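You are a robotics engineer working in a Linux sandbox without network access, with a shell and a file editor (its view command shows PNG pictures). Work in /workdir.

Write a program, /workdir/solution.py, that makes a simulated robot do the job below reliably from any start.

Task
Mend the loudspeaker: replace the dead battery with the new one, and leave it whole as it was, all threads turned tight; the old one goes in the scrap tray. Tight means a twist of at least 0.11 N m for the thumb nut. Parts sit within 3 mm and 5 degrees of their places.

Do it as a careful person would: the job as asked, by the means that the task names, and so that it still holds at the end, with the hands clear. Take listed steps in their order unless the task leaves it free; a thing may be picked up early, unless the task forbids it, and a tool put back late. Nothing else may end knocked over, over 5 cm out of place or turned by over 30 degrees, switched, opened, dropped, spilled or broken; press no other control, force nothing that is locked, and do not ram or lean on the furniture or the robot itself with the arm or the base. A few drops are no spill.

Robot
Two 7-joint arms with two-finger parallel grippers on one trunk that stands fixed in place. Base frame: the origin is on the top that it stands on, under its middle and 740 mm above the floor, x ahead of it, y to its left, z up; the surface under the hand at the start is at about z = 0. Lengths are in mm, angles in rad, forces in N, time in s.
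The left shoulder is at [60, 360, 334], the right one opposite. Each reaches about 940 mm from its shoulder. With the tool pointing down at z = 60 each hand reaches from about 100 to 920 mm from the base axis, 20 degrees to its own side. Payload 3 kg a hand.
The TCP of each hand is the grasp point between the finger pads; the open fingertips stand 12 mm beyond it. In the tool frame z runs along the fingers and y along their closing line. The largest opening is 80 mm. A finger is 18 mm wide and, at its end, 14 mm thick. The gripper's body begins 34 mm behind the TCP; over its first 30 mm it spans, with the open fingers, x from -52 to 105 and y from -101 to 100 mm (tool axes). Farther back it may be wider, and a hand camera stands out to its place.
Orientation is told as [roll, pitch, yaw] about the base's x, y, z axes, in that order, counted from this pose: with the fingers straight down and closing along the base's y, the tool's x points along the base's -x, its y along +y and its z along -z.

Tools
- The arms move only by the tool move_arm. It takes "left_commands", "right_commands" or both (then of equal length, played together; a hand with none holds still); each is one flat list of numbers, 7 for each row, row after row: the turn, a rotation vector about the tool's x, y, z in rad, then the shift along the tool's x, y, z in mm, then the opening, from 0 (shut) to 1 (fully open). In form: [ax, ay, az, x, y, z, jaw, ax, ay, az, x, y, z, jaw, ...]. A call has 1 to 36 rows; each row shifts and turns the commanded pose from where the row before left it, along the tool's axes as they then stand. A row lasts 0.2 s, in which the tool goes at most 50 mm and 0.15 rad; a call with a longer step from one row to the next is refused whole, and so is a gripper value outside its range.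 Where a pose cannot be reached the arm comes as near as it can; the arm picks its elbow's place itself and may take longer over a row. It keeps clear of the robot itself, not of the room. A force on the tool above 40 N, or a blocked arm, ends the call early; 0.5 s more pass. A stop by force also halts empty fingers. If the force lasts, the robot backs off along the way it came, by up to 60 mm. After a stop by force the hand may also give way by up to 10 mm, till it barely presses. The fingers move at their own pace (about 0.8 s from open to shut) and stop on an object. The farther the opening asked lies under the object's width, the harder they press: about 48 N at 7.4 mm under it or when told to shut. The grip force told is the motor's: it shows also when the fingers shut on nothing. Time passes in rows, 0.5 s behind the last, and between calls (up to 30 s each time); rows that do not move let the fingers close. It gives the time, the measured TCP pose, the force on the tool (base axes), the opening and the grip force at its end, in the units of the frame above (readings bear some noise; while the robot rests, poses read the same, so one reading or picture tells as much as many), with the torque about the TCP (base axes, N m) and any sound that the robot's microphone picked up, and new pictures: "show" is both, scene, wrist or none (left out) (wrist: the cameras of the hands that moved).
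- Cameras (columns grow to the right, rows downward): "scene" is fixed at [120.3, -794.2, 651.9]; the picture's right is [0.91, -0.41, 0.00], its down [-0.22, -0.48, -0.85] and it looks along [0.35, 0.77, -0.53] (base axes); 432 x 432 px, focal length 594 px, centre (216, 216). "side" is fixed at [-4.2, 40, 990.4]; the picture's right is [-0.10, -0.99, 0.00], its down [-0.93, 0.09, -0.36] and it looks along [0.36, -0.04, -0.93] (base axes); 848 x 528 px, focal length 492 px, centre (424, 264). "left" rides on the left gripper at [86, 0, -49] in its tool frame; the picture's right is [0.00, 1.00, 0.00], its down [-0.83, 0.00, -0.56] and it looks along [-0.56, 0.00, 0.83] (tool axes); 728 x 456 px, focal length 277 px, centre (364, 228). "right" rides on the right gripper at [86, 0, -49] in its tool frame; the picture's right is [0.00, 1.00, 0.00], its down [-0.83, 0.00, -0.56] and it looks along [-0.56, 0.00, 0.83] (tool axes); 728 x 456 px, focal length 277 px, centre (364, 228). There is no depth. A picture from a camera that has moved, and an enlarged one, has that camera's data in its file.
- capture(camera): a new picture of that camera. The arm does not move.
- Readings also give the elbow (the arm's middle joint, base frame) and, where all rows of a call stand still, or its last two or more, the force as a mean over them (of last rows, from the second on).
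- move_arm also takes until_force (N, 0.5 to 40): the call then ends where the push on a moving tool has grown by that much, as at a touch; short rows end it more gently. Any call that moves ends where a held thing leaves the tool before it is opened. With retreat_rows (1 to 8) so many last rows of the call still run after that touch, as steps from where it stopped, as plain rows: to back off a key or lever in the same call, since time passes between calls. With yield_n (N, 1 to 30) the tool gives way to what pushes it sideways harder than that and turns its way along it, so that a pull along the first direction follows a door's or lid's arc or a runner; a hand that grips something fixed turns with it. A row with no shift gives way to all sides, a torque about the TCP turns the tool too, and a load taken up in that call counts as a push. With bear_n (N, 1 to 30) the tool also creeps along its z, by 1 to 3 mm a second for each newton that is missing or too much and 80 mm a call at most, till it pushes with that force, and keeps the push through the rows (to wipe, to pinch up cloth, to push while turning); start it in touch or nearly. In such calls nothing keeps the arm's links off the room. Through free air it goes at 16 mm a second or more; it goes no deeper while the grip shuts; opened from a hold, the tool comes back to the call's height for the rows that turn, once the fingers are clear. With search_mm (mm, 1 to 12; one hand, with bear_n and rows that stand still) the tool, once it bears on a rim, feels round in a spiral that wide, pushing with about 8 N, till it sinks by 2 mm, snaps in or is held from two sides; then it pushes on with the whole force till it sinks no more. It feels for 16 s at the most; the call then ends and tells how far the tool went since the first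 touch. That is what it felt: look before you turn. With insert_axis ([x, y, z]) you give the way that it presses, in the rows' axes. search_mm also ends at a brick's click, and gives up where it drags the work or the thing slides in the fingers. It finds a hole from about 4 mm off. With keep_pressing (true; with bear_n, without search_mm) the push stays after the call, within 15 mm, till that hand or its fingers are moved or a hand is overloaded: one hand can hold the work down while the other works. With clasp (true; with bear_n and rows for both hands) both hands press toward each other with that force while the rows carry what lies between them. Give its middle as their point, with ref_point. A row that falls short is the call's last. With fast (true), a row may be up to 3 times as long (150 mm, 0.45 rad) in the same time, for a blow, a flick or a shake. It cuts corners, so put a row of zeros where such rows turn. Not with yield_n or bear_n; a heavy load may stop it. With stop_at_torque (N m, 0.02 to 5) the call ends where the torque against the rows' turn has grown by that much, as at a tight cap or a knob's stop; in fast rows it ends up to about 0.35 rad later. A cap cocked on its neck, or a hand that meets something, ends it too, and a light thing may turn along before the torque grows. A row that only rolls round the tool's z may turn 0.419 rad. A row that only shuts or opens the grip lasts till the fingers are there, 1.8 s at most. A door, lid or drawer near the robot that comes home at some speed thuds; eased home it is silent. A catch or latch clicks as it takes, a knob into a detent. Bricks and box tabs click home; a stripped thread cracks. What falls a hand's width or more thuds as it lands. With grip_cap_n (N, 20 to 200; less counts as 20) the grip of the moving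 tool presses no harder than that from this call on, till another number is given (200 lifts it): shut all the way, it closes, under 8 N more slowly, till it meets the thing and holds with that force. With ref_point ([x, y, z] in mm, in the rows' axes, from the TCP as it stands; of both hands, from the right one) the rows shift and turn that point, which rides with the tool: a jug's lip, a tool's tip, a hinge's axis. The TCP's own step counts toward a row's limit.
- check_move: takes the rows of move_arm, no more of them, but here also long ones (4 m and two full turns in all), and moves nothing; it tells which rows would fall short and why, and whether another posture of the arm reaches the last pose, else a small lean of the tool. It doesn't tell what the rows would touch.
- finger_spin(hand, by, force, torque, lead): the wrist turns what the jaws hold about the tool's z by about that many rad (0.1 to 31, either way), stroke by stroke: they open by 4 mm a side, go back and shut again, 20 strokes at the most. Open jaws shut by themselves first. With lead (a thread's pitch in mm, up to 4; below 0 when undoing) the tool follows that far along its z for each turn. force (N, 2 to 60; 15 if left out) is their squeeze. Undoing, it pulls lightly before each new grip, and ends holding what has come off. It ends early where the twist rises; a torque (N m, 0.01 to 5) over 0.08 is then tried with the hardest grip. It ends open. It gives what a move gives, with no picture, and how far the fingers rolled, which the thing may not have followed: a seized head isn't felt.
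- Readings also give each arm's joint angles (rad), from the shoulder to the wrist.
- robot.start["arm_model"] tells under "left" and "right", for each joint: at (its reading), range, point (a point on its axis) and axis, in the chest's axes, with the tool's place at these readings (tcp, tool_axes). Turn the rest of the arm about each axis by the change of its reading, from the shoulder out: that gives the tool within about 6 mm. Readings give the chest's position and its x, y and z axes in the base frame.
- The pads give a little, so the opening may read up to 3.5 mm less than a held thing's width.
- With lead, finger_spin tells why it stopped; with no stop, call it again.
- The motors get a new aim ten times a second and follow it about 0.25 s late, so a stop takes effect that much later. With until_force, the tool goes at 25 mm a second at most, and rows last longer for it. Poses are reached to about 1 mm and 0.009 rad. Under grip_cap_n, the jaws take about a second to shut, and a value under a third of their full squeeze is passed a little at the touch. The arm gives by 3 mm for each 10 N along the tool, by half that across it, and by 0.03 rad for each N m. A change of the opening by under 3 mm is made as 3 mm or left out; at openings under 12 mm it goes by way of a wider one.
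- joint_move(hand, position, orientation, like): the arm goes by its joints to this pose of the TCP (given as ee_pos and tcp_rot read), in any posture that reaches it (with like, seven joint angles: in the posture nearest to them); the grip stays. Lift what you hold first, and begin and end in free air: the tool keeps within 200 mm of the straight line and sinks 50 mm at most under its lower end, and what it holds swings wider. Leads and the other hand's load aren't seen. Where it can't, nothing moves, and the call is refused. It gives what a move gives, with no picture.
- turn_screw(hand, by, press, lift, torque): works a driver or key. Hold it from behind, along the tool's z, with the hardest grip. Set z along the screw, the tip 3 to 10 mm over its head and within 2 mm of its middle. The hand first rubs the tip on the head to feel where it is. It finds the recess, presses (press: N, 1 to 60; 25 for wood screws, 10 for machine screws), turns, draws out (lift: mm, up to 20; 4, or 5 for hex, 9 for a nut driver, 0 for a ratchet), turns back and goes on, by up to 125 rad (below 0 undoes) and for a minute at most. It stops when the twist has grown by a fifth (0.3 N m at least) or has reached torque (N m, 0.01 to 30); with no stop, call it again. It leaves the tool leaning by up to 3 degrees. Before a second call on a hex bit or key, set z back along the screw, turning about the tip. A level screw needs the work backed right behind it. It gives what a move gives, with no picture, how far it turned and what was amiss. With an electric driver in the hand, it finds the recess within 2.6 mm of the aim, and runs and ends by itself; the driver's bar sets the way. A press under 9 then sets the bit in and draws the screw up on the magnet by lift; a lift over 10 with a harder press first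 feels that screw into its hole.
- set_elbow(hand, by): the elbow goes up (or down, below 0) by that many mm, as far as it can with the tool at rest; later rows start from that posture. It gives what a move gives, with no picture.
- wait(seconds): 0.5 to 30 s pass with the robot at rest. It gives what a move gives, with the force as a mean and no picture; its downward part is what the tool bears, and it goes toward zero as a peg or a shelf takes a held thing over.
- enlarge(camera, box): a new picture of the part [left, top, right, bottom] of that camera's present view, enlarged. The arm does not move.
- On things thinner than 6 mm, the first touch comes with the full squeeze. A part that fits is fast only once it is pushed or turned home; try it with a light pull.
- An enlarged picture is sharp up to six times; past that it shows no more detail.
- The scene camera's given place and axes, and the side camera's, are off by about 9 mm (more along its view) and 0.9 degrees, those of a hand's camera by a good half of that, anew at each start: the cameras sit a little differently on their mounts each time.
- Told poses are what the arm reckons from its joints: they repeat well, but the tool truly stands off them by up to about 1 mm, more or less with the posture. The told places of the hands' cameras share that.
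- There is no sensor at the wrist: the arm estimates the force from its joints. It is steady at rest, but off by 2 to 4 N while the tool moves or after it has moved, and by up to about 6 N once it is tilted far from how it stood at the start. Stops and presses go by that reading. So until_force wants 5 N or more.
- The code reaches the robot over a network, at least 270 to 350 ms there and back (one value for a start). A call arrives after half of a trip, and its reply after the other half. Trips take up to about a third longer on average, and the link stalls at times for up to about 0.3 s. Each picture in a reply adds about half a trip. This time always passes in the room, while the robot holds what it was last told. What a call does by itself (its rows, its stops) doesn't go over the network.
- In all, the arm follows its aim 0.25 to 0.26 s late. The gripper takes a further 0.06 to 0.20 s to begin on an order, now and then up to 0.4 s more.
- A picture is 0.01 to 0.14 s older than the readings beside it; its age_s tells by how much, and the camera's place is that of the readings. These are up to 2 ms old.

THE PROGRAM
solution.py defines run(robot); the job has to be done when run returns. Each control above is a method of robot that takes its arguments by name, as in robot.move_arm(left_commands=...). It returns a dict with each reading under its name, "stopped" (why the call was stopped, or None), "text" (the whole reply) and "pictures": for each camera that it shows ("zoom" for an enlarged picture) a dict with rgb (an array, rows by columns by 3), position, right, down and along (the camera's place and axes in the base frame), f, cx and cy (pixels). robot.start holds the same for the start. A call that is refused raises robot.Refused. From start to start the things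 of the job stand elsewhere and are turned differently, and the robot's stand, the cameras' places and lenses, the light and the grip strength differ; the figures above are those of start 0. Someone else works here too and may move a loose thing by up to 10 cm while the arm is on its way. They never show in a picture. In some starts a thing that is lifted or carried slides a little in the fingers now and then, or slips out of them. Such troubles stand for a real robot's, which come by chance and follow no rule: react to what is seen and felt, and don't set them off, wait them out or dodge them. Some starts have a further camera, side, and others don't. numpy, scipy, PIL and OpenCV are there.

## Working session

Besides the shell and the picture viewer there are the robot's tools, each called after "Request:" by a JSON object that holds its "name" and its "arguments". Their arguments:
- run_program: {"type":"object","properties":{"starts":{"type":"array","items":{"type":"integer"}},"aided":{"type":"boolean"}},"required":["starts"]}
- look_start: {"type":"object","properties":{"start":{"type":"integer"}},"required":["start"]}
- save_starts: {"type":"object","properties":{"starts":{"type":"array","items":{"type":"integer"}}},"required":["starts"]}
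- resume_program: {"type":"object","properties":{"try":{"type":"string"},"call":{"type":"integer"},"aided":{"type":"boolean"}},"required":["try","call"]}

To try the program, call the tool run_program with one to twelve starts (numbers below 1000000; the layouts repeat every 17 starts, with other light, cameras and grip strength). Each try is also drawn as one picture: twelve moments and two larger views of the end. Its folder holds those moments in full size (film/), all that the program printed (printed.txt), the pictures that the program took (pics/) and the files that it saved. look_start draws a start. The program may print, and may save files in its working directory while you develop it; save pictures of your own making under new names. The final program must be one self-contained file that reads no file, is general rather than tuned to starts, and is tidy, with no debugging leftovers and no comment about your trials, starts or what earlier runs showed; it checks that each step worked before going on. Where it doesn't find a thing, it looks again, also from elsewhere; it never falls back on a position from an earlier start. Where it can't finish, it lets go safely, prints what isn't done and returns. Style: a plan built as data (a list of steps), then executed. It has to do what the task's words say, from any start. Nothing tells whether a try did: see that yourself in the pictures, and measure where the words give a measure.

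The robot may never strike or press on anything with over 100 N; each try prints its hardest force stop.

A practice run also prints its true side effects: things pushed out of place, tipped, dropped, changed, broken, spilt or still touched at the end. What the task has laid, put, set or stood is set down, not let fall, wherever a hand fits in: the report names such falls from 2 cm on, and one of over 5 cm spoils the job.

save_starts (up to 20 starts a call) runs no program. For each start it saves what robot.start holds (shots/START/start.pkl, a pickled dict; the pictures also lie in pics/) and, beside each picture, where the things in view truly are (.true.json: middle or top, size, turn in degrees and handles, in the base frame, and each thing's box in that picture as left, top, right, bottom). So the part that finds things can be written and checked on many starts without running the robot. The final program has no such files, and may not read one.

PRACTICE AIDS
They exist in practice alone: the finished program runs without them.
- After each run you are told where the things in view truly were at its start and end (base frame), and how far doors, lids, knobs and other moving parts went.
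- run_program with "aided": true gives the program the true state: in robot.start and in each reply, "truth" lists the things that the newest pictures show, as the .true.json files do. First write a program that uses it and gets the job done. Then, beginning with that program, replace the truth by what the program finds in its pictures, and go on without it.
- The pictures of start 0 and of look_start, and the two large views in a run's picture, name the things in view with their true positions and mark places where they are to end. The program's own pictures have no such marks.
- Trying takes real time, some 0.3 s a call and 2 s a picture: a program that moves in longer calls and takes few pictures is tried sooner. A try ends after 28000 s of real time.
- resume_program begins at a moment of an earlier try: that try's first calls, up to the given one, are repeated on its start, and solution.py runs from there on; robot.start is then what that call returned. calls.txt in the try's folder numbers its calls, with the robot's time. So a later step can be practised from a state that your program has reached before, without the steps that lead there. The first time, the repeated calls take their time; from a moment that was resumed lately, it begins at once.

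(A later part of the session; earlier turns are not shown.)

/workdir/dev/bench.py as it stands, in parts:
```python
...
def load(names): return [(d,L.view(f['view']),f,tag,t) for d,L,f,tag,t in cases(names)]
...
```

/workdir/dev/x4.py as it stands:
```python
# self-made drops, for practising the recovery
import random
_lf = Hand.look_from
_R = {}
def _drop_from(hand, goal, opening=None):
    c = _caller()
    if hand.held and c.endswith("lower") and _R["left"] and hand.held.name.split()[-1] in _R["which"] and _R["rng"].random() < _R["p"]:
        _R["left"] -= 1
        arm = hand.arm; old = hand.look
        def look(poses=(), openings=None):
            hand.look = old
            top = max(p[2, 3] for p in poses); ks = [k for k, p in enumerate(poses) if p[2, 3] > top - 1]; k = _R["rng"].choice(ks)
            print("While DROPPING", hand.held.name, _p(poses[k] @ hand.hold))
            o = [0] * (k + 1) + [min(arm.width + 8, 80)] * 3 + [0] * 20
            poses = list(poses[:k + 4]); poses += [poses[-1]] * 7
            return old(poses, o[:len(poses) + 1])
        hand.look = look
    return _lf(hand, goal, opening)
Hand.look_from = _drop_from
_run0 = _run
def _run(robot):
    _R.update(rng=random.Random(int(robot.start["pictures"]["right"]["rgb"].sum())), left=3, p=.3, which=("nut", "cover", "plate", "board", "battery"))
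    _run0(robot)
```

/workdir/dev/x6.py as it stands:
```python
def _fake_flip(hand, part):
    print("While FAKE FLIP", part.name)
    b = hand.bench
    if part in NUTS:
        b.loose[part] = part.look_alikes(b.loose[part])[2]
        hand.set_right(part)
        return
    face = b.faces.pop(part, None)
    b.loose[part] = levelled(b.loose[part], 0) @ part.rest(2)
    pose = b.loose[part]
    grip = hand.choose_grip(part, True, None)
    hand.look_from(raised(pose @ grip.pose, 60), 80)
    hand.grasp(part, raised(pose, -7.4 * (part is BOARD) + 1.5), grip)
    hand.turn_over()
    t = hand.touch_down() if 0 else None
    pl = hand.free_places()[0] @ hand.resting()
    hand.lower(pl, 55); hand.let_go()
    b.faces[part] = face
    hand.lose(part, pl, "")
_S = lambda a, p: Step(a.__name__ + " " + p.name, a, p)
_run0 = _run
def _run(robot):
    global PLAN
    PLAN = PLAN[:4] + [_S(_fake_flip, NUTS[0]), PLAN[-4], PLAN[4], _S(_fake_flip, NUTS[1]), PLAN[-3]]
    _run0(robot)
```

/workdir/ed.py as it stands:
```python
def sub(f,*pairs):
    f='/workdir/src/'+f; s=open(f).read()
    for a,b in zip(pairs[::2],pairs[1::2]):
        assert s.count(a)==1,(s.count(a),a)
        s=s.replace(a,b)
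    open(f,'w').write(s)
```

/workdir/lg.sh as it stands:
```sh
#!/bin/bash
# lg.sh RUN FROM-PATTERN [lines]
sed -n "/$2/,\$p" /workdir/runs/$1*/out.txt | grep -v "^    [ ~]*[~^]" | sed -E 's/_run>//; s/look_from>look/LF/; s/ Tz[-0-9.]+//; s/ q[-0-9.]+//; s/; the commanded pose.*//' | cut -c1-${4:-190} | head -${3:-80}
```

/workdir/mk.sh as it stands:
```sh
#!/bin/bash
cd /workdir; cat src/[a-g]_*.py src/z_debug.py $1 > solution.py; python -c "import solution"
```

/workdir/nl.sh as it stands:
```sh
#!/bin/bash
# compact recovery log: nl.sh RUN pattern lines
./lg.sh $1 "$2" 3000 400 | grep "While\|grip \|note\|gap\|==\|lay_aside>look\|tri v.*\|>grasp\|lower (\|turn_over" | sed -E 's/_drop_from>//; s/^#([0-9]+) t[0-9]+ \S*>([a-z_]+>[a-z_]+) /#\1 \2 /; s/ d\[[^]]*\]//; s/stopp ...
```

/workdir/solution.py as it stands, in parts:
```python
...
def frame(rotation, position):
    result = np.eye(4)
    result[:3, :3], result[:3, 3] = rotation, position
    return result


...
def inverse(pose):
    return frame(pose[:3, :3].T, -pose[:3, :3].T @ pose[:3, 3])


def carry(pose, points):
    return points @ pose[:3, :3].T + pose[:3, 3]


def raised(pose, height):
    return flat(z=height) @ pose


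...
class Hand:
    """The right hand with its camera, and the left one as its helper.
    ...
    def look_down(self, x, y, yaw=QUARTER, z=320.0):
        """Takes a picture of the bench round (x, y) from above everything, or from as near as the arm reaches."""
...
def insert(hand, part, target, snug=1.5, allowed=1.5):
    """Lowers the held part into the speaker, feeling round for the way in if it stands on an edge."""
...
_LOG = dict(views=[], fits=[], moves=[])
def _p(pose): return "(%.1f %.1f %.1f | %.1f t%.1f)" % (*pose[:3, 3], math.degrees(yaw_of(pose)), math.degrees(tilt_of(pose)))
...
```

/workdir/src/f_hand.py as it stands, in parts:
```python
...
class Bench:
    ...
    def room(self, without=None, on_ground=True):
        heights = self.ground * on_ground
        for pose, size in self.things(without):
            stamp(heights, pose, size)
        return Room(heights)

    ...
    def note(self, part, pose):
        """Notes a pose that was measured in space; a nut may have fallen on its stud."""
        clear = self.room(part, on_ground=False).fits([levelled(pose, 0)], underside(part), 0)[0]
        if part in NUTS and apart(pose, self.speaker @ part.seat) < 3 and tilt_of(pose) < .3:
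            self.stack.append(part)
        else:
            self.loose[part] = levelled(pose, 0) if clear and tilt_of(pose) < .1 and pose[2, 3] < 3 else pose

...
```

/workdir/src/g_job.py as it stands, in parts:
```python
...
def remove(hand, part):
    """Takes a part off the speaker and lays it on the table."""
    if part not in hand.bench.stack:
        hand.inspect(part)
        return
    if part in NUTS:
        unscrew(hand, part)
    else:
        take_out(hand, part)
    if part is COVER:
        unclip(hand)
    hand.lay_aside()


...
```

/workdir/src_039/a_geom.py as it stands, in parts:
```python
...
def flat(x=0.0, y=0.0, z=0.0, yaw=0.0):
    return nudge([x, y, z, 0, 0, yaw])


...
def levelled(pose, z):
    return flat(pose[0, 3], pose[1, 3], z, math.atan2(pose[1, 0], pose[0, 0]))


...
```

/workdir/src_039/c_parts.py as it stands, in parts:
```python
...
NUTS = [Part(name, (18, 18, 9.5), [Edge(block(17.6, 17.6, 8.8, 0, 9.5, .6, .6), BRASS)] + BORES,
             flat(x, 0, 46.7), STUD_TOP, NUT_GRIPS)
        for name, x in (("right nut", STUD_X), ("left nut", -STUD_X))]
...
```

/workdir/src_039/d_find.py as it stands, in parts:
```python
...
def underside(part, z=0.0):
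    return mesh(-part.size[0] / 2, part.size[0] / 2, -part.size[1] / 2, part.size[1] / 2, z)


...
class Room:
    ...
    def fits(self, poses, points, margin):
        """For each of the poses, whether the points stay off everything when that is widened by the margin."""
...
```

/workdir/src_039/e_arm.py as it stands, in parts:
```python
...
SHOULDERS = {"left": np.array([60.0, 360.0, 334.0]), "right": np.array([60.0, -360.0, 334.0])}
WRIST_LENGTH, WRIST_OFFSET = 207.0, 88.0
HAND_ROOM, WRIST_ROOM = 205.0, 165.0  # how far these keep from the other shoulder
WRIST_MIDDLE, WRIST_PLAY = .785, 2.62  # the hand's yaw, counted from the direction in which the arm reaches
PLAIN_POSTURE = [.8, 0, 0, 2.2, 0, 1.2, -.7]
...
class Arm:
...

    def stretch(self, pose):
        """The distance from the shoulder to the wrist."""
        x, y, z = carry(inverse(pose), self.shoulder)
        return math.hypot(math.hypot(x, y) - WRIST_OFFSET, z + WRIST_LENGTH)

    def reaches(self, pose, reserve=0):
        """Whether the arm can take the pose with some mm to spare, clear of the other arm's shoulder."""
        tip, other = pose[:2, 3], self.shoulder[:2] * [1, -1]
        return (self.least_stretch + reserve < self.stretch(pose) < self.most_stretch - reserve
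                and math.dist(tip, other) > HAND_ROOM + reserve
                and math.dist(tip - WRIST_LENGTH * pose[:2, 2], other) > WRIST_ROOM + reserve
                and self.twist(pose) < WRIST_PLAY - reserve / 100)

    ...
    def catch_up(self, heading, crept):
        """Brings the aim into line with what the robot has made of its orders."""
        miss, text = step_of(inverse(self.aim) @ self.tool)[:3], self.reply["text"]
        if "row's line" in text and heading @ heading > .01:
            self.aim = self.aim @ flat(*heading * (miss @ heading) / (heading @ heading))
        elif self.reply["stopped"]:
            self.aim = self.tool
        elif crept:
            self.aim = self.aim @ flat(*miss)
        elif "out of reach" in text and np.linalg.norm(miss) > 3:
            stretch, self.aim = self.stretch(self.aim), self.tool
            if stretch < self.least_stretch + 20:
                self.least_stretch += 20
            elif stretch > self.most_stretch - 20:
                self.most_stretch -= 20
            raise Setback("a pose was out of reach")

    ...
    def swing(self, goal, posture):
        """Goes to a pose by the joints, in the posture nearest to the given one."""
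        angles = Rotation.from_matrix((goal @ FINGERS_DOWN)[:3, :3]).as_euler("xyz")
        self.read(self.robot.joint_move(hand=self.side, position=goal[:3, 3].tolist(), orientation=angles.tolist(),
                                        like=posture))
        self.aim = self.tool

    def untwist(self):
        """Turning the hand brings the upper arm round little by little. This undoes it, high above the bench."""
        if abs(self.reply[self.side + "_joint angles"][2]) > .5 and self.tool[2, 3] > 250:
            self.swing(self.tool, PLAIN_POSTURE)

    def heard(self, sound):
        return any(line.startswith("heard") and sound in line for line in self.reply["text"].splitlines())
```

```bash
cd /workdir; python - <<'E'
import pickle, numpy as np, sys, math
sys.path.insert(0,'.')
import solution as S
for r in ['034_start63','038_start68','033_start65','034_start84']:
    L=pickle.load(open('runs/%s/log.pkl'%r,'rb')); M=L['moves']; print(r)
    ks=[k for k,m in enumerate(M) if k>4 and abs(m[4][2])>1.5]
    for k in sorted({j for k in ks for j in (k-1,k,k+1)})[:14]:
        m=M[k]; print('  ',m[0], m[1][-44:], S._p(m[3]@S.FINGERS_DOWN), np.round(m[4],2))
E
```

```text
034_start63
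   52 remove>lay_aside>look (204.7 19.3 74.0 | -121.5 t0.2) [ 0.21  0.31  0.85  2.65 -0.72  0.37 -2.44]
   53 survey>look_from>look (338.4 83.5 360.2 | 90.0 t17.2) [-1.12 -0.12  2.14  1.88 -0.06  1.46 -0.55]
   54 survey>untwist>swing (338.7 83.5 360.3 | 89.9 t17.1) [ 0.91  0.07  0.16  1.88 -0.16  1.46 -0.46]
038_start68
   134 ring>fetch>inspect>_drop_from>look_from>look (201.0 -104.1 77.4 | 118.3 t0.2) [ 0.12 -0.07  1.07  3.03  0.39  0.15 -1.26]
   135 _run>fit>bring>fetch>grasp (201.2 -104.4 17.1 | 117.8 t0.1) [-1.16 -0.39  2.59  2.8   1.54  0.2  -2.14]
   136 _run>fit>bring>fetch>grasp>look (201.3 -104.5 17.3 | 117.8 t0.2) [-1.17 -0.39  2.59  2.8   1.54  0.2  -2.14]
   137 n>fit>insert>lower>_drop_from>look_from>look (318.9 29.6 52.1 | 90.7 t0.1) [-0.98 -0.76  2.1   2.38  1.18  0.7  -1.39]
   138 _run>fit>insert>lower (318.5 31.0 36.3 | 90.5 t0.3) [-1.02 -0.8   2.15  2.36  1.23  0.68 -1.41]
   139 _run>fit>leave>let_go (318.5 31.0 36.2 | 90.5 t0.3) [-1.02 -0.8   2.15  2.36  1.23  0.68 -1.41]
   140 ve>inspect_speaker>_drop_from>look_from>look (318.5 30.4 95.4 | 90.5 t0.4) [-0.87 -0.69  1.96  2.42  1.06  0.74 -1.32]
   141 n>survey>look_down>_drop_from>look_from>look (338.1 -67.6 359.5 | 89.8 t17.1) [-0.41 -0.8   1.07  2.29  0.42  1.47 -1.2 ]
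033_start65
   132 fit>bring>fetch>inspect>find>look_from>look (299.6 -35.5 320.1 | 89.9 t17.1) [-0.22 -0.65  1.09  2.35  0.35  1.36 -0.97]
   133 fit>bring>fetch>inspect>look_from>look (152.0 -2.0 76.9 | 169.9 t0.2) [-0.72 -0.22  2.2   2.78  0.64  0.29 -2.1 ]
   134 fit>bring>fetch>grasp (150.9 -4.4 40.9 | 170.9 t0.4) [-1.41 -0.27  2.86  2.77  0.56  0.13 -2.07]
   135 survey>look_from>look (287.9 -14.1 360.0 | 90.1 t17.4) [-1.3   0.35  2.43  2.24 -0.34  1.48 -0.29]
   136 survey>untwist>swing (287.7 -13.8 359.4 | 90.1 t17.4) [ 0.98 -0.26  0.08  2.25 -0.14  1.42 -0.49]
034_start84
   109 fit>bring>inspect_speaker>look_from>look (272.1 249.2 167.9 | 90.3 t31.6) [ 0.65  1.33  1.36  1.1  -1.18  2.04  0.15]
   110 survey>look_from>look (287.9 134.1 359.5 | 89.9 t17.0) [ 0.05  1.13  1.8   1.69 -1.02  2.01  0.28]
   111 survey>untwist>swing (288.0 133.7 359.6 | 90.1 t17.1) [ 1.06  0.14  0.13  1.78 -0.13  1.5  -0.35]
   112 fit>bring>inspect_speaker>look_from>look (272.1 244.6 178.1 | 90.3 t30.7) [ 0.66  1.15  1.13  1.17 -0.94  1.91  0.11]
   113 survey>look_from>look (287.7 134.2 359.1 | 90.0 t17.5) [-0.    0.81  1.6   1.71 -0.77  1.8   0.12]
   114 survey>untwist>swing (288.1 134.7 359.3 | 90.0 t17.5) [ 1.06  0.15  0.13  1.77 -0.13  1.51 -0.35]
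   115 fit>bring>inspect_speaker>look_from>look (272.3 244.2 176.4 | 90.2 t30.9) [ 0.65  1.19  1.19  1.16 -1.    1.94  0.12]
   116 survey>look_from>look (287.6 134.6 360.1 | 90.2 t17.2) [ 0.    0.89  1.66  1.71 -0.83  1.84  0.16]
   117 survey>untwist>swing (287.9 134.8 359.8 | 90.4 t17.2) [ 1.06  0.14  0.13  1.77 -0.13  1.5  -0.36]
   118 fit>bring>inspect_speaker>look_from>look (272.6 244.2 177.5 | 90.0 t30.9) [ 0.66  1.15  1.14  1.17 -0.95  1.91  0.11]
   119 survey>look_from>look (288.3 133.2 359.5 | 90.0 t17.3) [-0.01  0.81  1.61  1.72 -0.78  1.8   0.13]
   120 survey>untwist>swing (287.8 133.3 359.3 | 90.1 t17.6) [ 1.09  0.14  0.1   1.77 -0.13  1.51 -0.36]
```

```bash
cd /workdir; python - <<'E'
from ed import sub
sub('e_arm.py',
'''WRIST_LENGTH, WRIST_OFFSET = 207.0, 88.0
''','''UPPER_ARM, FOREARM, WRIST_LENGTH, WRIST_OFFSET = 326.6, 392.8, 207.0, 88.0
FOREARM_CRANK, LEAST_BEND = .21, -.25
''',
'''    def stretch(self, pose):
        """The distance from the shoulder to the wrist."""
        x, y, z = carry(inverse(pose), self.shoulder)
        return math.hypot(math.hypot(x, y) - WRIST_OFFSET, z + WRIST_LENGTH)
''',
'''    def posture(self, pose):
        """The distance from the shoulder to the wrist, and the angle between the forearm and the hand."""
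        x, y, z = carry(inverse(pose), self.shoulder)
        out, up = math.hypot(x, y) - WRIST_OFFSET, z + WRIST_LENGTH
        stretch = math.hypot(out, up)
        cosine = (stretch ** 2 + FOREARM ** 2 - UPPER_ARM ** 2) / (2 * stretch * FOREARM)
        return stretch, math.atan2(up, out) + math.asin(min(cosine, 1)) - FOREARM_CRANK
''',
'''        tip, other = pose[:2, 3], self.shoulder[:2] * [1, -1]
        return (self.least_stretch + reserve < self.stretch(pose) < self.most_stretch - reserve
''',
'''        tip, other, (stretch, bend) = pose[:2, 3], self.shoulder[:2] * [1, -1], self.posture(pose)
        return (self.least_stretch + reserve < stretch < self.most_stretch - reserve
                and bend > LEAST_BEND + reserve / 200
''',
'''stretch, self.aim = self.stretch(self.aim), self.tool''','''stretch, self.aim = self.posture(self.aim)[0], self.tool''',
'''        """Turning the hand brings the upper arm round little by little. This undoes it, high above the bench."""
        if abs(self.reply[self.side + "_joint angles"][2]) > .5 and self.tool[2, 3] > 250:
            self.swing(self.tool, PLAIN_POSTURE)
''',
'''        """Turning the hand brings the upper arm round little by little.

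        This undoes it: high above the bench, or on the way up there if a joint has come to its end."""
        height, jammed = self.tool[2, 3], "at its end" in self.reply["text"]
        if abs(self.reply[self.side + "_joint angles"][2]) > .5 and (height > 250 or jammed):
            self.swing(raised(self.tool, max(320 - height, 0)), PLAIN_POSTURE)
''')
E
grep -n "stretch(" src/*.py dev/*.py
cat > dev/x7.py <<'E'
def _run(robot):
    hand = Hand(robot); _LOG["hand"] = hand
    try:
        hand.look_down(300, 0)
    except Setback as e:
        print("While", e)
    hand.look_down(300, 0)
E
./mk.sh dev/x7.py; sed -n 76,84p runs/040_start75/calls.txt
python - <<'E'
import pickle, numpy as np, sys, math
sys.path.insert(0,'.')
import solution as S
from scipy.spatial.transform import Rotation as R
m=pickle.load(open('shots/0/start.pkl','rb'))['arm_model']['right']
def fk(q):
    T=np.eye(4)
    for a,p,ax,qq in zip(m['at'],m['point'],m['axis'],q):
        r=R.from_rotvec(np.array(ax)*(qq-a)).as_matrix(); T=T@S.frame(r,np.array(p)-r@p)
    return S.carry(T,np.array(m['tcp']))+[0,0,334]
a=np.array([ 2.86,0.19,-1.75,2.92,-0.62,0.14,1.72]); b=np.array([1.05,-.7,0.05,2.9,-.2,.8,1.1])
for s in np.linspace(0,1,9): print(fk(a+(b-a)*s).round(0))
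E
```

```text
76 269.3 s move_arm
77 274.6 s move_arm
78 276.1 s move_arm
79 277.7 s move_arm
80 279.2 s move_arm
81 281.1 s move_arm
82 282.4 s move_arm
83 283.8 s move_arm
84 285.1 s move_arm
[225. -52. 102.]
[205. -64.  84.]
[186. -65.  84.]
[174. -59. 100.]
[173. -49. 129.]
[181. -43. 166.]
[196. -44. 207.]
[214. -54. 246.]
[233. -71. 279.]
```

Request:
{"name": "resume_program", "arguments": {"try": "040_start75", "call": 79, "aided": true}}

```text
start 75: the program ran to its end; ended at 292 s after 3 calls; force stops 0; side effects: none; picture: runs/041_start75/film.png
truly, at the start (base frame, mm): new battery middle [355.0, 7.0, 5.0], turned 64.0 degrees; grille cover middle [268.0, 80.0, 40.0], turned -90.0 degrees; scrap tray top [324.0, -130.0, 4.0], turned -106.0 degrees; leaflet middle [513.0, 119.0, 133.0], turned -93.0 degrees; scrap tray middle [324.0, -130.0, 12.0], turned 74.0 degrees; power bank sleeve middle [418.0, -375.0, 41.0], turned -90.0 degrees; speaker back shell middle [268.0, 80.0, 28.0], turned -90.0 degrees
truly, at the end (base frame, mm): new battery middle [355.0, 7.0, 5.0], turned 64.0 degrees; amplifier board middle [268.0, 81.0, 34.0], turned -90.0 degrees; driver plate middle [268.0, 80.0, 39.0], turned -90.0 degrees; thumb nut middle [268.0, 138.0, 51.0], turned -90.0 degrees; thumb nut middle [224.0, -54.0, 9.0], turned -179.0 degrees; grille cover middle [295.0, 292.0, 21.0], turned -90.0 degrees; scrap tray top [324.0, -130.0, 4.0], turned -106.0 degrees; scrap tray middle [324.0, -130.0, 12.0], turned 74.0 degrees; speaker back shell middle [268.0, 80.0, 28.0], turned -90.0 degrees; leaflet middle [513.0, 119.0, 133.0], turned -93.0 degrees; round cell middle [208.0, -330.0, 36.0], turned -90.0 degrees
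 cpu 0
```

```bash
cd /workdir; cut -c1-250 runs/041_start75/out.txt; ./nl.sh 040_start74 "FAKE FLIP left" 70
```

```text
#1 t286 _run>look_down>look_from>look (299.2 -32.7 319.9 | 90.1 t17.2) d[-0.8, -0.7, -0.1] F[-0.3, 0.5, 1.2] Tz-0.15 w79.5 q-1.1
#2 t289 _run>look_down>untwist>swing (299.6 -32.9 319.6 | 90.2 t17.4) d[-0.1, -0.7, -0.4] F[-0.6, 0.0, 1.0] Tz-0.01 w79.5 q-0.0
#3 t292 _run>look_down>look_from>look (299.4 -31.8 320.7 | 89.8 t16.9) d[-0.6, 0.2, 0.7] F[-0.2, -0.5, 0.8] Tz0.02 w79.5 q-0.0
While FAKE FLIP left nut
     grip 32 2 True
     grip 32 2 True
#201 set_right>grasp (358.1 -145.2 16.6 | -178.4 t24.2) F[-0.7, -0.5, -0.9] w27.5
#202 grasp>look (357.9 -145.3 16.3 | -178.4 t24.2) F[-0.7, -0.4, -0.8] w16.3
#204 touch_down>lower (177.7 125.6 15.6 | -179.4 t46.8) F[-1.5, -1.9, 0.9] w16.3 TOUCH
#205 touch_down>lower (178.1 125.5 15.1 | -179.4 t46.8) F[-1.5, -2.2, 0.5] w16.2 TOUCH
     gap 1.2
#207 lay_aside>look (178.1 125 74.9 | -179.4 t46.8) F[-0.6, -0.8, -1] w26.2
     tri v100 left nut ['(185.8 123.3 9.6 | 90.5 t91.4) a1.00', '(311.8 -59.8 28.8 | 82.3 t87.3) a0.46'] TRUE [<186, 124, 9 y92 t90>, <268, 72, 51 y13 t0>]
     tri v103 left nut ['(185.9 123.7 8.3 | 70.1 t88.1) a0.99'] TRUE [<186, 124, 9 y92 t90>, <268, 72, 51 y13 t0>]
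     note left nut (181.2 123.7 8.2 | 70.1 t88.1)
     grip 54 1 False
     grip 54 1 False
#215 set_right>grasp (186 125.1 14.5 | 90.3 t3.4) F[-0.1, -0.9, -0.6] w19.8
#216 grasp>look (185.9 125.2 14.7 | 90.3 t3.4) F[-0.1, -0.7, 0] w9.1
#218 touch_down>lower (369.9 -114.8 15.7 | 90.6 t17.2) F[0.1, -1.2, -0.1] w9.1 TOUCH
     gap 0.2
#220 lay_aside>look (370.4 -115 75.8 | 90.4 t17.2) F[-0.1, 0.6, -2.6] w19.2
     tri v110 left nut ['(369.6 -116.8 8.7 | 95.9 t90.6) a1.00', '(281.7 -159.9 8.9 | 173.2 t81.9) a0.47', '(313.5 -66.3 35.5 | 110 t84.7) a0.33'] TRUE [<370, -117, 9 y-8
     tri v113 left nut ['(369.9 -117 8.4 | 66.5 t88.7) a0.98'] TRUE [<370, -117, 9 y-89 t90>, <268, 72, 51 y13 t0>]
     note left nut (365.1 -117 8.3 | 66.5 t88.7)
     grip 54 1 False
     grip 54 1 False
#228 set_right>grasp (369.1 -114 14.4 | 90.8 t6.2) F[-0.9, -0.4, -1.1] w19.5
#229 grasp>look (369.2 -114 14.5 | 90.8 t6.2) F[-0.7, -0.4, -1] w9.1
#231 touch_down>lower (370.2 -113.4 15.7 | 91.1 t17.3) F[-0.6, -1.2, -1.4] w9.1 TOUCH
     gap -0.4
#233 lay_aside>look (369.8 -113.1 75.3 | 91.1 t17.3) F[-0.9, -1.1, -3.1] w19.2
     tri v120 left nut ['(369.5 -115.4 9.9 | 86.6 t90.3) a1.00', '(283 -159.5 11.5 | 3.1 t96.7) a0.49', '(313.9 -65.2 38.2 | 112.7 t91.7) a0.38'] TRUE [<370, -115, 9 y-89
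     tri v123 left nut ['(370.2 -115.8 8.4 | 90.4 t89.5) a0.99'] TRUE [<370, -115, 9 y-89 t90>, <268, 72, 51 y13 t0>]
     note left nut (365.5 -115.9 8.4 | 90.4 t89.5)
     grip 24 1 True
     grip 24 1 True
#242 set_right>grasp (370.5 -116 18.7 | -178.5 t1.7) F[-0.6, -1.4, 0.1] w27.8
#243 grasp>look (370.5 -116 18.7 | -178.5 t1.7) F[-0.6, -1.5, 0.2] w16.6
#245 touch_down>lower (182.4 125.5 17.2 | -179.4 t47) F[1.3, -1.7, 0.5] w16 TOUCH
     gap 0
#247 lay_aside>look (182.7 125.2 77.5 | -179.3 t47) F[-0.3, -0.9, -2.3] w25.9
     tri v130 left nut ['(182.1 124.5 5.4 | 0.9 t5.2) a0.67', '(228.1 -37.1 18.3 | 54.4 t99.9) a0.44', '(311.7 -59.6 27.2 | 84.4 t89.7) a0.46'] TRUE [<183, 125, 5 y-100 t
     tri v133 left nut ['(183.3 125.2 4.5 | -0.2 t0.4) a0.99'] TRUE [<183, 125, 5 y-100 t180>, <268, 72, 51 y13 t0>]
     note left nut (183.3 125.2 0 | -0.2 t0)
== screw the left nut tight
     grip 11 0 True
     grip 11 0 True
#257 fetch>grasp (183.2 125.7 13.9 | 0 t0.2) F[-0.1, -0.3, 0.2] w27.8
#258 grasp>look (183.1 125.5 13.7 | 0 t0.2) F[-0.1, -0.4, 0.2] w16.5
#261 insert>lower (266.8 186.8 60.4 | -113.9 t0.2) F[1.1, 1.9, -1.5] w16.3
     gap -4.7
#263 touch_down>lower (354.2 -129.7 15.8 | -179 t0.2) F[0.1, 0.8, -1.5] w16.2 TOUCH
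     gap 0.5
#265 lay_aside>look (354 -130.1 75.7 | -179 t0.3) F[0.7, -0.2, -2.2] w26.1
     tri v143 left nut ['(354 -129.6 8.4 | 80.8 t66.1) a0.50', '(283 -159.7 12.3 | 174.9 t86.5) a0.46'] TRUE []
     tri v146 left nut ['(354.4 -129.9 4.5 | 1.2 t0.3) a1.00'] TRUE []
     note left nut (354.4 -129.9 9.2 | -27.9 t179.7)
While trying to screw the left nut tight: the left nut did not go into its place.
     tri v150 left nut ['(354.4 -130.2 10.6 | 10.5 t88) a0.67', '(283 -160 11.9 | 176.1 t85.8) a0.47', '(311.7 -58.5 21.5 | 104.9 t91.6) a0.49'] TRUE []
     tri v153 left nut ['(354.6 -130 4.7 | -4.1 t1.2) a0.99'] TRUE []
     note left nut (354.6 -129.9 9.5 | 116.7 t178.8)
     grip 35 2 True
     grip 35 2 True
#281 set_right>grasp (355.1 -131.9 16.9 | 115.1 t23.7) F[1.3, -0.1, -0.6] w27.7
#282 grasp>look (355 -132 16.8 | 115.1 t23.7) F[1.3, -0.2, -0.6] w16.2
#284 touch_down>lower (178.8 125.8 16 | -179.9 t46.8) F[-0.1, -1.5, 0.3] w16.2 TOUCH
#285 touch_down>lower (178.4 126.1 15.8 | -180 t47.1) F[-0.6, -1.4, 1] w16.2 TOUCH
     gap 1.5
#287 lay_aside>look (178.2 125.2 76.1 | -179.9 t47) F[-0.9, -1, -0.6] w26.1
     tri v160 left nut ['(186.4 122.8 10.2 | 91.2 t88.3) a0.75', '(228.1 -36.4 16.4 | 49.9 t88.9) a0.44'] TRUE [<186, 124, 9 y90 t90>, <268, 72, 51 y13 t0>]
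     tri v163 left nut ['(186.1 123.6 8.2 | 106.6 t90) a0.87'] TRUE [<186, 124, 9 y90 t90>, <268, 72, 51 y13 t0>]
     note left nut (181.3 123.7 8.2 | -73.4 t90)
```

```bash
cd /workdir; python - <<'E'
from ed import sub
sub('f_hand.py',
'''        clear = self.room(part, on_ground=False).fits([levelled(pose, 0)], underside(part), 0)[0]
''','''        if part in NUTS:
            pose = pose @ flat(yaw=math.atan2(-pose[2, 0], pose[2, 1]))
        clear = self.room(part, on_ground=False).fits([levelled(pose, 0)], underside(part), 0)[0]
''')
E
./mk.sh dev/x7.py
```

```text
(no output)
```

Request:
{"name": "resume_program", "arguments": {"try": "040_start75", "call": 82, "aided": true}}

```text
start 75: the program ran to its end; ended at 297 s after 4 calls; force stops 0; side effects: none; picture: runs/042_start75/film.png
truly, at the start (base frame, mm): new battery middle [355.0, 7.0, 5.0], turned 64.0 degrees; grille cover middle [268.0, 80.0, 40.0], turned -90.0 degrees; scrap tray top [324.0, -130.0, 4.0], turned -106.0 degrees; leaflet middle [513.0, 119.0, 133.0], turned -93.0 degrees; scrap tray middle [324.0, -130.0, 12.0], turned 74.0 degrees; power bank sleeve middle [418.0, -375.0, 41.0], turned -90.0 degrees; speaker back shell middle [268.0, 80.0, 28.0], turned -90.0 degrees
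truly, at the end (base frame, mm): new battery middle [355.0, 7.0, 5.0], turned 64.0 degrees; amplifier board middle [268.0, 81.0, 34.0], turned -90.0 degrees; driver plate middle [268.0, 80.0, 39.0], turned -90.0 degrees; thumb nut middle [268.0, 138.0, 51.0], turned -90.0 degrees; thumb nut middle [224.0, -54.0, 9.0], turned -179.0 degrees; grille cover middle [295.0, 292.0, 21.0], turned -90.0 degrees; scrap tray top [324.0, -130.0, 4.0], turned -106.0 degrees; scrap tray middle [324.0, -130.0, 12.0], turned 74.0 degrees; speaker back shell middle [268.0, 80.0, 28.0], turned -90.0 degrees; leaflet middle [513.0, 119.0, 133.0], turned -93.0 degrees; round cell middle [208.0, -330.0, 36.0], turned -90.0 degrees; round cell middle [208.0, -364.0, 36.0], turned -90.0 degrees
While a pose was out of reach cpu 0
```

```bash
cd /workdir; cut -c1-250 runs/042_start75/out.txt; ./mk.sh dev/x6.py
```

```text
#1 t284 _run>look_down>look_from>look (223.6 -53.4 99.9 | 0.8 t17.3) d[-76.4, -21.4, -220.1] F[0.6, 1.4, -0.1] Tz-0.08 w79.5 q-1.7 right hand out of reach, approached as far as the arm can: row 1 (row 1: joint 1 at its end (1 is at the shoulder); sho
#2 t290 _run>look_down>untwist>swing (223.7 -53.4 320.2 | 0.9 t17.4) d[0.1, 0.0, 220.3] F[-1.0, -0.1, 0.9] Tz-0.06 w79.5 q1.0
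While a pose was out of reach
#3 t294 _run>look_down>look_from>look (299.9 -32.1 319.6 | 89.9 t16.8) d[-0.1, -0.1, -0.4] F[0.8, 0.1, 1.2] Tz-0.29 w79.5 q0.8
#4 t297 _run>look_down>untwist>swing (299.8 -32.3 319.8 | 89.9 t16.8) d[-0.2, -0.3, -0.1] F[-0.2, 0.7, 0.5] Tz0.19 w79.5 q-0.0
```

Request:
{"name": "run_program", "arguments": {"starts": [75,76], "aided": true}}

```text
start 75: the program ran to its end; ended at 1426 s after 349 calls; force stops 0; side effects: none; picture: runs/043_start75/film.png
truly, at the start (base frame, mm): new battery middle [355.0, 7.0, 5.0], turned 64.0 degrees; grille cover middle [268.0, 80.0, 40.0], turned -90.0 degrees; scrap tray top [324.0, -130.0, 4.0], turned -106.0 degrees; leaflet middle [513.0, 119.0, 133.0], turned -93.0 degrees; scrap tray middle [324.0, -130.0, 12.0], turned 74.0 degrees; power bank sleeve middle [418.0, -375.0, 41.0], turned -90.0 degrees; speaker back shell middle [268.0, 80.0, 28.0], turned -90.0 degrees
truly, at the end (base frame, mm): new battery middle [355.0, 7.0, 5.0], turned 64.0 degrees; amplifier board middle [268.0, 80.0, 33.0], turned -90.0 degrees; driver plate middle [268.0, 80.0, 39.0], turned -90.0 degrees; thumb nut middle [268.0, 138.0, 51.0], turned 15.0 degrees; thumb nut middle [268.0, 22.0, 51.0], turned -39.0 degrees; grille cover middle [295.0, 291.0, 21.0], turned -90.0 degrees; dead battery middle [269.0, 80.0, 23.0], turned -90.0 degrees; scrap tray top [324.0, -130.0, 4.0], turned -106.0 degrees; speaker back shell middle [268.0, 80.0, 28.0], turned -90.0 degrees; leaflet middle [513.0, 119.0, 133.0], turned -93.0 degrees; scrap tray middle [324.0, -130.0, 12.0], turned 74.0 degrees
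While FAKE FLIP right nut
While trying to screw the right nut tight: the right nut did not go into its place.
While FAKE FLIP left nut
While trying to screw the left nut tight: the left nut did not go into its place.
The loudspeaker is mended. cpu 145

start 76: the program ran to its end; ended at 1252 s after 306 calls; force stops 0; side effects: none; picture: runs/043_start76/film.png
truly, at the start (base frame, mm): new battery middle [226.0, 200.0, 5.0], turned 66.0 degrees; grille cover middle [318.0, 30.0, 40.0], turned -90.0 degrees; scrap tray top [381.0, -281.0, 4.0], turned 93.0 degrees; leaflet middle [523.0, 59.0, 133.0], turned -88.0 degrees; scrap tray middle [381.0, -281.0, 12.0], turned -87.0 degrees; power bank sleeve middle [468.0, -425.0, 41.0], turned -90.0 degrees; speaker back shell middle [318.0, 30.0, 28.0], turned -90.0 degrees; round cell middle [258.0, -380.0, 36.0], turned -90.0 degrees; upper cell spacer middle [403.0, -490.0, 12.0], turned -90.0 degrees; round cell middle [258.0, -414.0, 36.0], turned -90.0 degrees; lower cell spacer middle [338.0, -490.0, 7.0], turned -90.0 degrees; round cell middle [258.0, -448.0, 36.0], turned -90.0 degrees
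truly, at the end (base frame, mm): new battery middle [226.0, 200.0, 5.0], turned 66.0 degrees; amplifier board middle [319.0, 30.0, 33.0], turned -90.0 degrees; driver plate middle [319.0, 30.0, 39.0], turned -90.0 degrees; thumb nut middle [318.0, 88.0, 51.0], turned -156.0 degrees; thumb nut middle [318.0, -28.0, 51.0], turned -144.0 degrees; grille cover middle [206.0, 36.0, 21.0], turned -90.0 degrees; scrap tray top [381.0, -281.0, 4.0], turned 93.0 degrees; speaker back shell middle [318.0, 30.0, 28.0], turned -90.0 degrees; leaflet middle [523.0, 59.0, 133.0], turned -88.0 degrees; scrap tray middle [381.0, -281.0, 12.0], turned -87.0 degrees
While trying to unscrew the right nut: the right nut slipped out of the fingers.
While FAKE FLIP right nut
While trying to screw the right nut tight: the right nut did not go into its place.
While FAKE FLIP left nut
While trying to screw the left nut tight: the left nut did not go into its place.
The loudspeaker is mended. cpu 137
```

```bash
cd /workdir; ./mk.sh dev/x4.py
```

```text
(no output)
```

Request:
{"name": "run_program", "arguments": {"starts": [68,73,77,79,80,81], "aided": true}}

```text
start 68: the program ran to its end; ended at 984 s after 264 calls; force stops 0; side effects: none; picture: runs/044_start68/film.png
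truly, at the start (base frame, mm): new battery middle [201.0, -104.0, 5.0], turned -62.0 degrees; grille cover middle [318.0, 30.0, 40.0], turned -90.0 degrees; scrap tray top [366.0, -155.0, 4.0], turned -103.0 degrees; power bank sleeve middle [468.0, -425.0, 41.0], turned -90.0 degrees; leaflet middle [586.0, -18.0, 133.0], turned -95.0 degrees; upper cell spacer middle [403.0, -490.0, 12.0], turned -90.0 degrees; leaflet middle [637.0, -690.0, 133.0], turned -90.0 degrees; lower cell spacer middle [338.0, -490.0, 7.0], turned -90.0 degrees; speaker back shell middle [318.0, 30.0, 28.0], turned -90.0 degrees; round cell middle [258.0, -380.0, 36.0], turned -90.0 degrees; round cell middle [258.0, -414.0, 36.0], turned -90.0 degrees; round cell middle [258.0, -448.0, 36.0], turned -90.0 degrees; round cell middle [258.0, -482.0, 36.0], turned -90.0 degrees; power bank top plate middle [478.0, -690.0, 4.0], turned -90.0 degrees; scrap tray middle [366.0, -155.0, 12.0], turned 77.0 degrees
truly, at the end (base frame, mm): new battery middle [318.0, 29.0, 23.0], turned -89.0 degrees; grille cover middle [318.0, 30.0, 40.0], turned -90.0 degrees; dead battery middle [366.0, -155.0, 9.0], turned -43.0 degrees; scrap tray top [366.0, -155.0, 4.0], turned -103.0 degrees; speaker back shell middle [318.0, 30.0, 28.0], turned -90.0 degrees; scrap tray middle [366.0, -155.0, 12.0], turned 77.0 degrees; leaflet middle [586.0, -18.0, 133.0], turned -95.0 degrees
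While DROPPING cover (205.0 35.0 91.0 | -90.1 t0.0)
While trying to take off the cover: the cover slipped out of the fingers.
While DROPPING right nut (317.2 -28.5 73.1 | -90.2 t0.3)
While trying to unscrew the right nut: the right nut slipped out of the fingers.
While DROPPING cover (339.2 201.6 96.3 | 179.4 t0.1)
While trying to clip the cover on: the cover slipped out of the fingers.
The loudspeaker is mended. cpu 64

start 73: the program ran to its end; ended at 987 s after 228 calls; force stops 0; side effects: none; picture: runs/044_start73/film.png
truly, at the start (base frame, mm): new battery middle [151.0, 48.0, 5.0], turned 158.0 degrees; grille cover middle [318.0, 230.0, 40.0], turned -90.0 degrees; scrap tray top [264.0, -37.0, 4.0], turned 177.0 degrees; leaflet middle [561.0, 303.0, 133.0], turned -95.0 degrees; power bank sleeve middle [468.0, -225.0, 41.0], turned -90.0 degrees; speaker back shell middle [318.0, 230.0, 28.0], turned -90.0 degrees
truly, at the end (base frame, mm): new battery middle [247.0, 211.0, 5.0], turned -89.0 degrees; amplifier board middle [401.0, 230.0, 5.0], turned -89.0 degrees; driver plate middle [460.0, -10.0, 8.0], turned -89.0 degrees; thumb nut middle [385.0, 80.0, 5.0], turned 34.0 degrees; thumb nut middle [385.0, 5.0, 5.0], turned 29.0 degrees; grille cover middle [200.0, 169.0, 21.0], turned -89.0 degrees; dead battery middle [267.0, -41.0, 9.0], turned -61.0 degrees; scrap tray top [264.0, -37.0, 4.0], turned 177.0 degrees; speaker back shell middle [318.0, 230.0, 28.0], turned -90.0 degrees; leaflet middle [561.0, 303.0, 133.0], turned -95.0 degrees; scrap tray middle [264.0, -37.0, 12.0], turned -3.0 degrees
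While DROPPING board (400.0 230.0 67.0 | -89.4 t0.0)
While trying to take out the board: the board slipped out of the fingers.
While trying to put the dead battery in the scrap tray: the dead battery slipped out of the fingers.
While DROPPING new battery (282.0 190.9 64.9 | -113.7 t0.0)
While trying to put in the new battery: the new battery slipped out of the fingers.
While trying to put in the new battery: the new battery's place could not be measured.
While trying to put in the new battery: the new battery's place could not be measured.
While trying to put in the new battery: the new battery's place could not be measured.
While trying to put in the new battery: the new battery's place could not be measured.
While trying to put in the new battery: the new battery's place could not be measured.
While trying to put in the new battery: the new battery's place could not be measured.
While trying to put in the new battery: the new battery's place could not be measured. cpu 100

start 77: the program ran to its end; ended at 1087 s after 300 calls; force stops 1, the hardest at 40 N; side effects: none; picture: runs/044_start77/film.png
truly, at the start (base frame, mm): new battery middle [414.0, 163.0, 5.0], turned 44.0 degrees; grille cover middle [318.0, 130.0, 40.0], turned -90.0 degrees; scrap tray top [429.0, -93.0, 4.0], turned 168.0 degrees; leaflet middle [570.0, 249.0, 133.0], turned -87.0 degrees; scrap tray middle [429.0, -93.0, 12.0], turned -12.0 degrees; power bank sleeve middle [468.0, -325.0, 41.0], turned -90.0 degrees; speaker back shell middle [318.0, 130.0, 28.0], turned -90.0 degrees
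truly, at the end (base frame, mm): new battery middle [318.0, 130.0, 23.0], turned -90.0 degrees; grille cover middle [318.0, 130.0, 40.0], turned -90.0 degrees; dead battery middle [431.0, -92.0, 9.0], turned -102.0 degrees; scrap tray top [429.0, -93.0, 4.0], turned 168.0 degrees; speaker back shell middle [318.0, 130.0, 28.0], turned -90.0 degrees; scrap tray middle [429.0, -93.0, 12.0], turned -12.0 degrees; leaflet middle [570.0, 249.0, 133.0], turned -87.0 degrees
While DROPPING cover (227.6 125.8 91.0 | -89.9 t0.0)
While trying to take off the cover: the cover slipped out of the fingers.
While DROPPING driver plate (324.2 312.2 73.0 | -89.3 t0.1)
While trying to take out the driver plate: the driver plate slipped out of the fingers.
While DROPPING left nut (309.1 -61.3 73.4 | -170.9 t0.2)
While trying to screw the left nut tight: the left nut slipped out of the fingers.
While trying to screw the left nut tight: the arm was stopped: stopped in row 1 (right hand): the force on the tool passed its limit at 40 N (the readings are f
The loudspeaker is mended. cpu 73

start 79: the program ran to its end; ended at 857 s after 222 calls; force stops 0; side effects: none; picture: runs/044_start79/film.png
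truly, at the start (base frame, mm): new battery middle [398.0, 24.0, 5.0], turned -154.0 degrees; grille cover middle [318.0, 130.0, 40.0], turned -90.0 degrees; scrap tray top [297.0, -107.0, 4.0], turned 101.0 degrees; leaflet middle [571.0, 18.0, 133.0], turned -86.0 degrees; power bank sleeve middle [468.0, -325.0, 41.0], turned -90.0 degrees; speaker back shell middle [318.0, 130.0, 28.0], turned -90.0 degrees; scrap tray middle [297.0, -107.0, 12.0], turned -79.0 degrees; upper cell spacer middle [403.0, -390.0, 12.0], turned -90.0 degrees; round cell middle [258.0, -280.0, 36.0], turned -90.0 degrees; round cell middle [258.0, -314.0, 36.0], turned -90.0 degrees
truly, at the end (base frame, mm): new battery middle [318.0, 130.0, 23.0], turned -90.0 degrees; amplifier board middle [318.0, 129.0, 34.0], turned -90.0 degrees; driver plate middle [345.0, -30.0, 12.0], turned -38.0 degrees; thumb nut middle [369.0, 286.0, 5.0], turned -40.0 degrees; thumb nut middle [296.0, 336.0, 5.0], turned 115.0 degrees; grille cover middle [205.0, 126.0, 21.0], turned -90.0 degrees; dead battery middle [296.0, -106.0, 9.0], turned -108.0 degrees; scrap tray top [296.0, -108.0, 4.0], turned 102.0 degrees; leaflet middle [571.0, 18.0, 133.0], turned -86.0 degrees; scrap tray middle [296.0, -108.0, 12.0], turned -78.0 degrees; speaker back shell middle [318.0, 130.0, 28.0], turned -90.0 degrees; round cell middle [258.0, -280.0, 36.0], turned -90.0 degrees; power bank sleeve middle [468.0, -325.0, 41.0], turned -90.0 degrees; round cell middle [258.0, -314.0, 36.0], turned -90.0 degrees; round cell middle [258.0, -348.0, 36.0], turned -90.0 degrees; round cell middle [258.0, -382.0, 36.0], turned -90.0 degrees
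While DROPPING left nut (317.3 189.6 73.7 | -91.4 t0.3)
While trying to unscrew the left nut: the left nut slipped out of the fingers.
While DROPPING left nut (362.9 277.0 73.9 | -150.5 t0.1)
While trying to unscrew the left nut: the left nut slipped out of the fingers.
While DROPPING driver plate (339.9 -13.1 73.0 | -51.7 t0.1)
While trying to take out the driver plate: the driver plate slipped out of the fingers.
While trying to take out the driver plate: the fingers met something on their way to the driver plate.
While trying to put back the driver plate: the fingers met something on their way to the driver plate.
While trying to put back the driver plate: the fingers met something on their way to the driver plate.
While trying to put back the driver plate: the fingers met something on their way to the driver plate.
While trying to put back the driver plate: the fingers met something on their way to the driver plate.
While trying to put back the driver plate: the fingers met something on their way to the driver plate. cpu 73

start 80: the program ran to its end; ended at 949 s after 245 calls; force stops 0; side effects: none; picture: runs/044_start80/film.png
truly, at the start (base frame, mm): new battery middle [181.0, 147.0, 5.0], turned -159.0 degrees; grille cover middle [318.0, 180.0, 40.0], turned -90.0 degrees; scrap tray top [273.0, -94.0, 4.0], turned -172.0 degrees; leaflet middle [512.0, 181.0, 133.0], turned -98.0 degrees; speaker back shell middle [318.0, 180.0, 28.0], turned -90.0 degrees; power bank sleeve middle [468.0, -275.0, 41.0], turned -90.0 degrees; scrap tray middle [273.0, -94.0, 12.0], turned 8.0 degrees
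truly, at the end (base frame, mm): new battery middle [318.0, 179.0, 23.0], turned -90.0 degrees; grille cover middle [318.0, 180.0, 40.0], turned -90.0 degrees; dead battery middle [273.0, -96.0, 9.0], turned -52.0 degrees; scrap tray top [273.0, -94.0, 4.0], turned -172.0 degrees; leaflet middle [512.0, 181.0, 133.0], turned -98.0 degrees; speaker back shell middle [318.0, 180.0, 28.0], turned -90.0 degrees; scrap tray middle [273.0, -94.0, 12.0], turned 8.0 degrees
While DROPPING driver plate (400.0 -145.0 145.0 | -89.6 t0.0)
While trying to take out the driver plate: the driver plate slipped out of the fingers.
While DROPPING board (295.0 35.0 73.0 | 0.4 t0.0)
While trying to take out the board: the board slipped out of the fingers.
While DROPPING board (300.0 65.4 55.0 | -18.2 t2.4)
While trying to take out the board: the board slipped out of the fingers.
The loudspeaker is mended. cpu 77

start 81: the program ran to its end; ended at 972 s after 240 calls; force stops 0; side effects: none; picture: runs/044_start81/film.png
truly, at the start (base frame, mm): new battery middle [270.0, -116.0, 5.0], turned -110.0 degrees; grille cover middle [318.0, 130.0, 40.0], turned -90.0 degrees; scrap tray top [431.0, -51.0, 4.0], turned 74.0 degrees; leaflet middle [625.0, 15.0, 133.0], turned -89.0 degrees; power bank sleeve middle [468.0, -325.0, 41.0], turned -90.0 degrees; scrap tray middle [431.0, -51.0, 12.0], turned -106.0 degrees
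truly, at the end (base frame, mm): new battery middle [318.0, 131.0, 23.0], turned -90.0 degrees; amplifier board middle [319.0, 131.0, 34.0], turned -90.0 degrees; driver plate middle [241.0, 106.0, 8.0], turned -89.0 degrees; thumb nut middle [221.0, -40.0, 5.0], turned 30.0 degrees; thumb nut middle [400.0, 260.0, 5.0], turned 117.0 degrees; grille cover middle [177.0, 126.0, 21.0], turned -93.0 degrees; dead battery middle [432.0, -49.0, 9.0], turned -166.0 degrees; scrap tray top [431.0, -51.0, 4.0], turned 74.0 degrees; speaker back shell middle [318.0, 130.0, 28.0], turned -90.0 degrees; scrap tray middle [431.0, -51.0, 12.0], turned -106.0 degrees; leaflet middle [625.0, 15.0, 133.0], turned -89.0 degrees
While DROPPING right nut (317.7 71.8 73.2 | -90.1 t0.3)
While trying to unscrew the right nut: the right nut slipped out of the fingers.
While trying to take out the driver plate: the driver plate slipped out of the fingers.
While DROPPING new battery (269.6 -116.3 70.6 | -109.9 t0.2)
While trying to put in the new battery: the new battery slipped out of the fingers.
While DROPPING driver plate (312.8 86.1 67.8 | -89.9 t0.1)
While trying to put back the driver plate: the driver plate slipped out of the fingers.
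While trying to put back the driver plate: the fingers met something on their way to the driver plate.
While trying to put back the driver plate: the fingers met something on their way to the driver plate.
While trying to put back the driver plate: the fingers met something on their way to the driver plate.
While trying to put back the driver plate: the fingers met something on their way to the driver plate.
While trying to put back the driver plate: the fingers met something on their way to the driver plate. cpu 98
```

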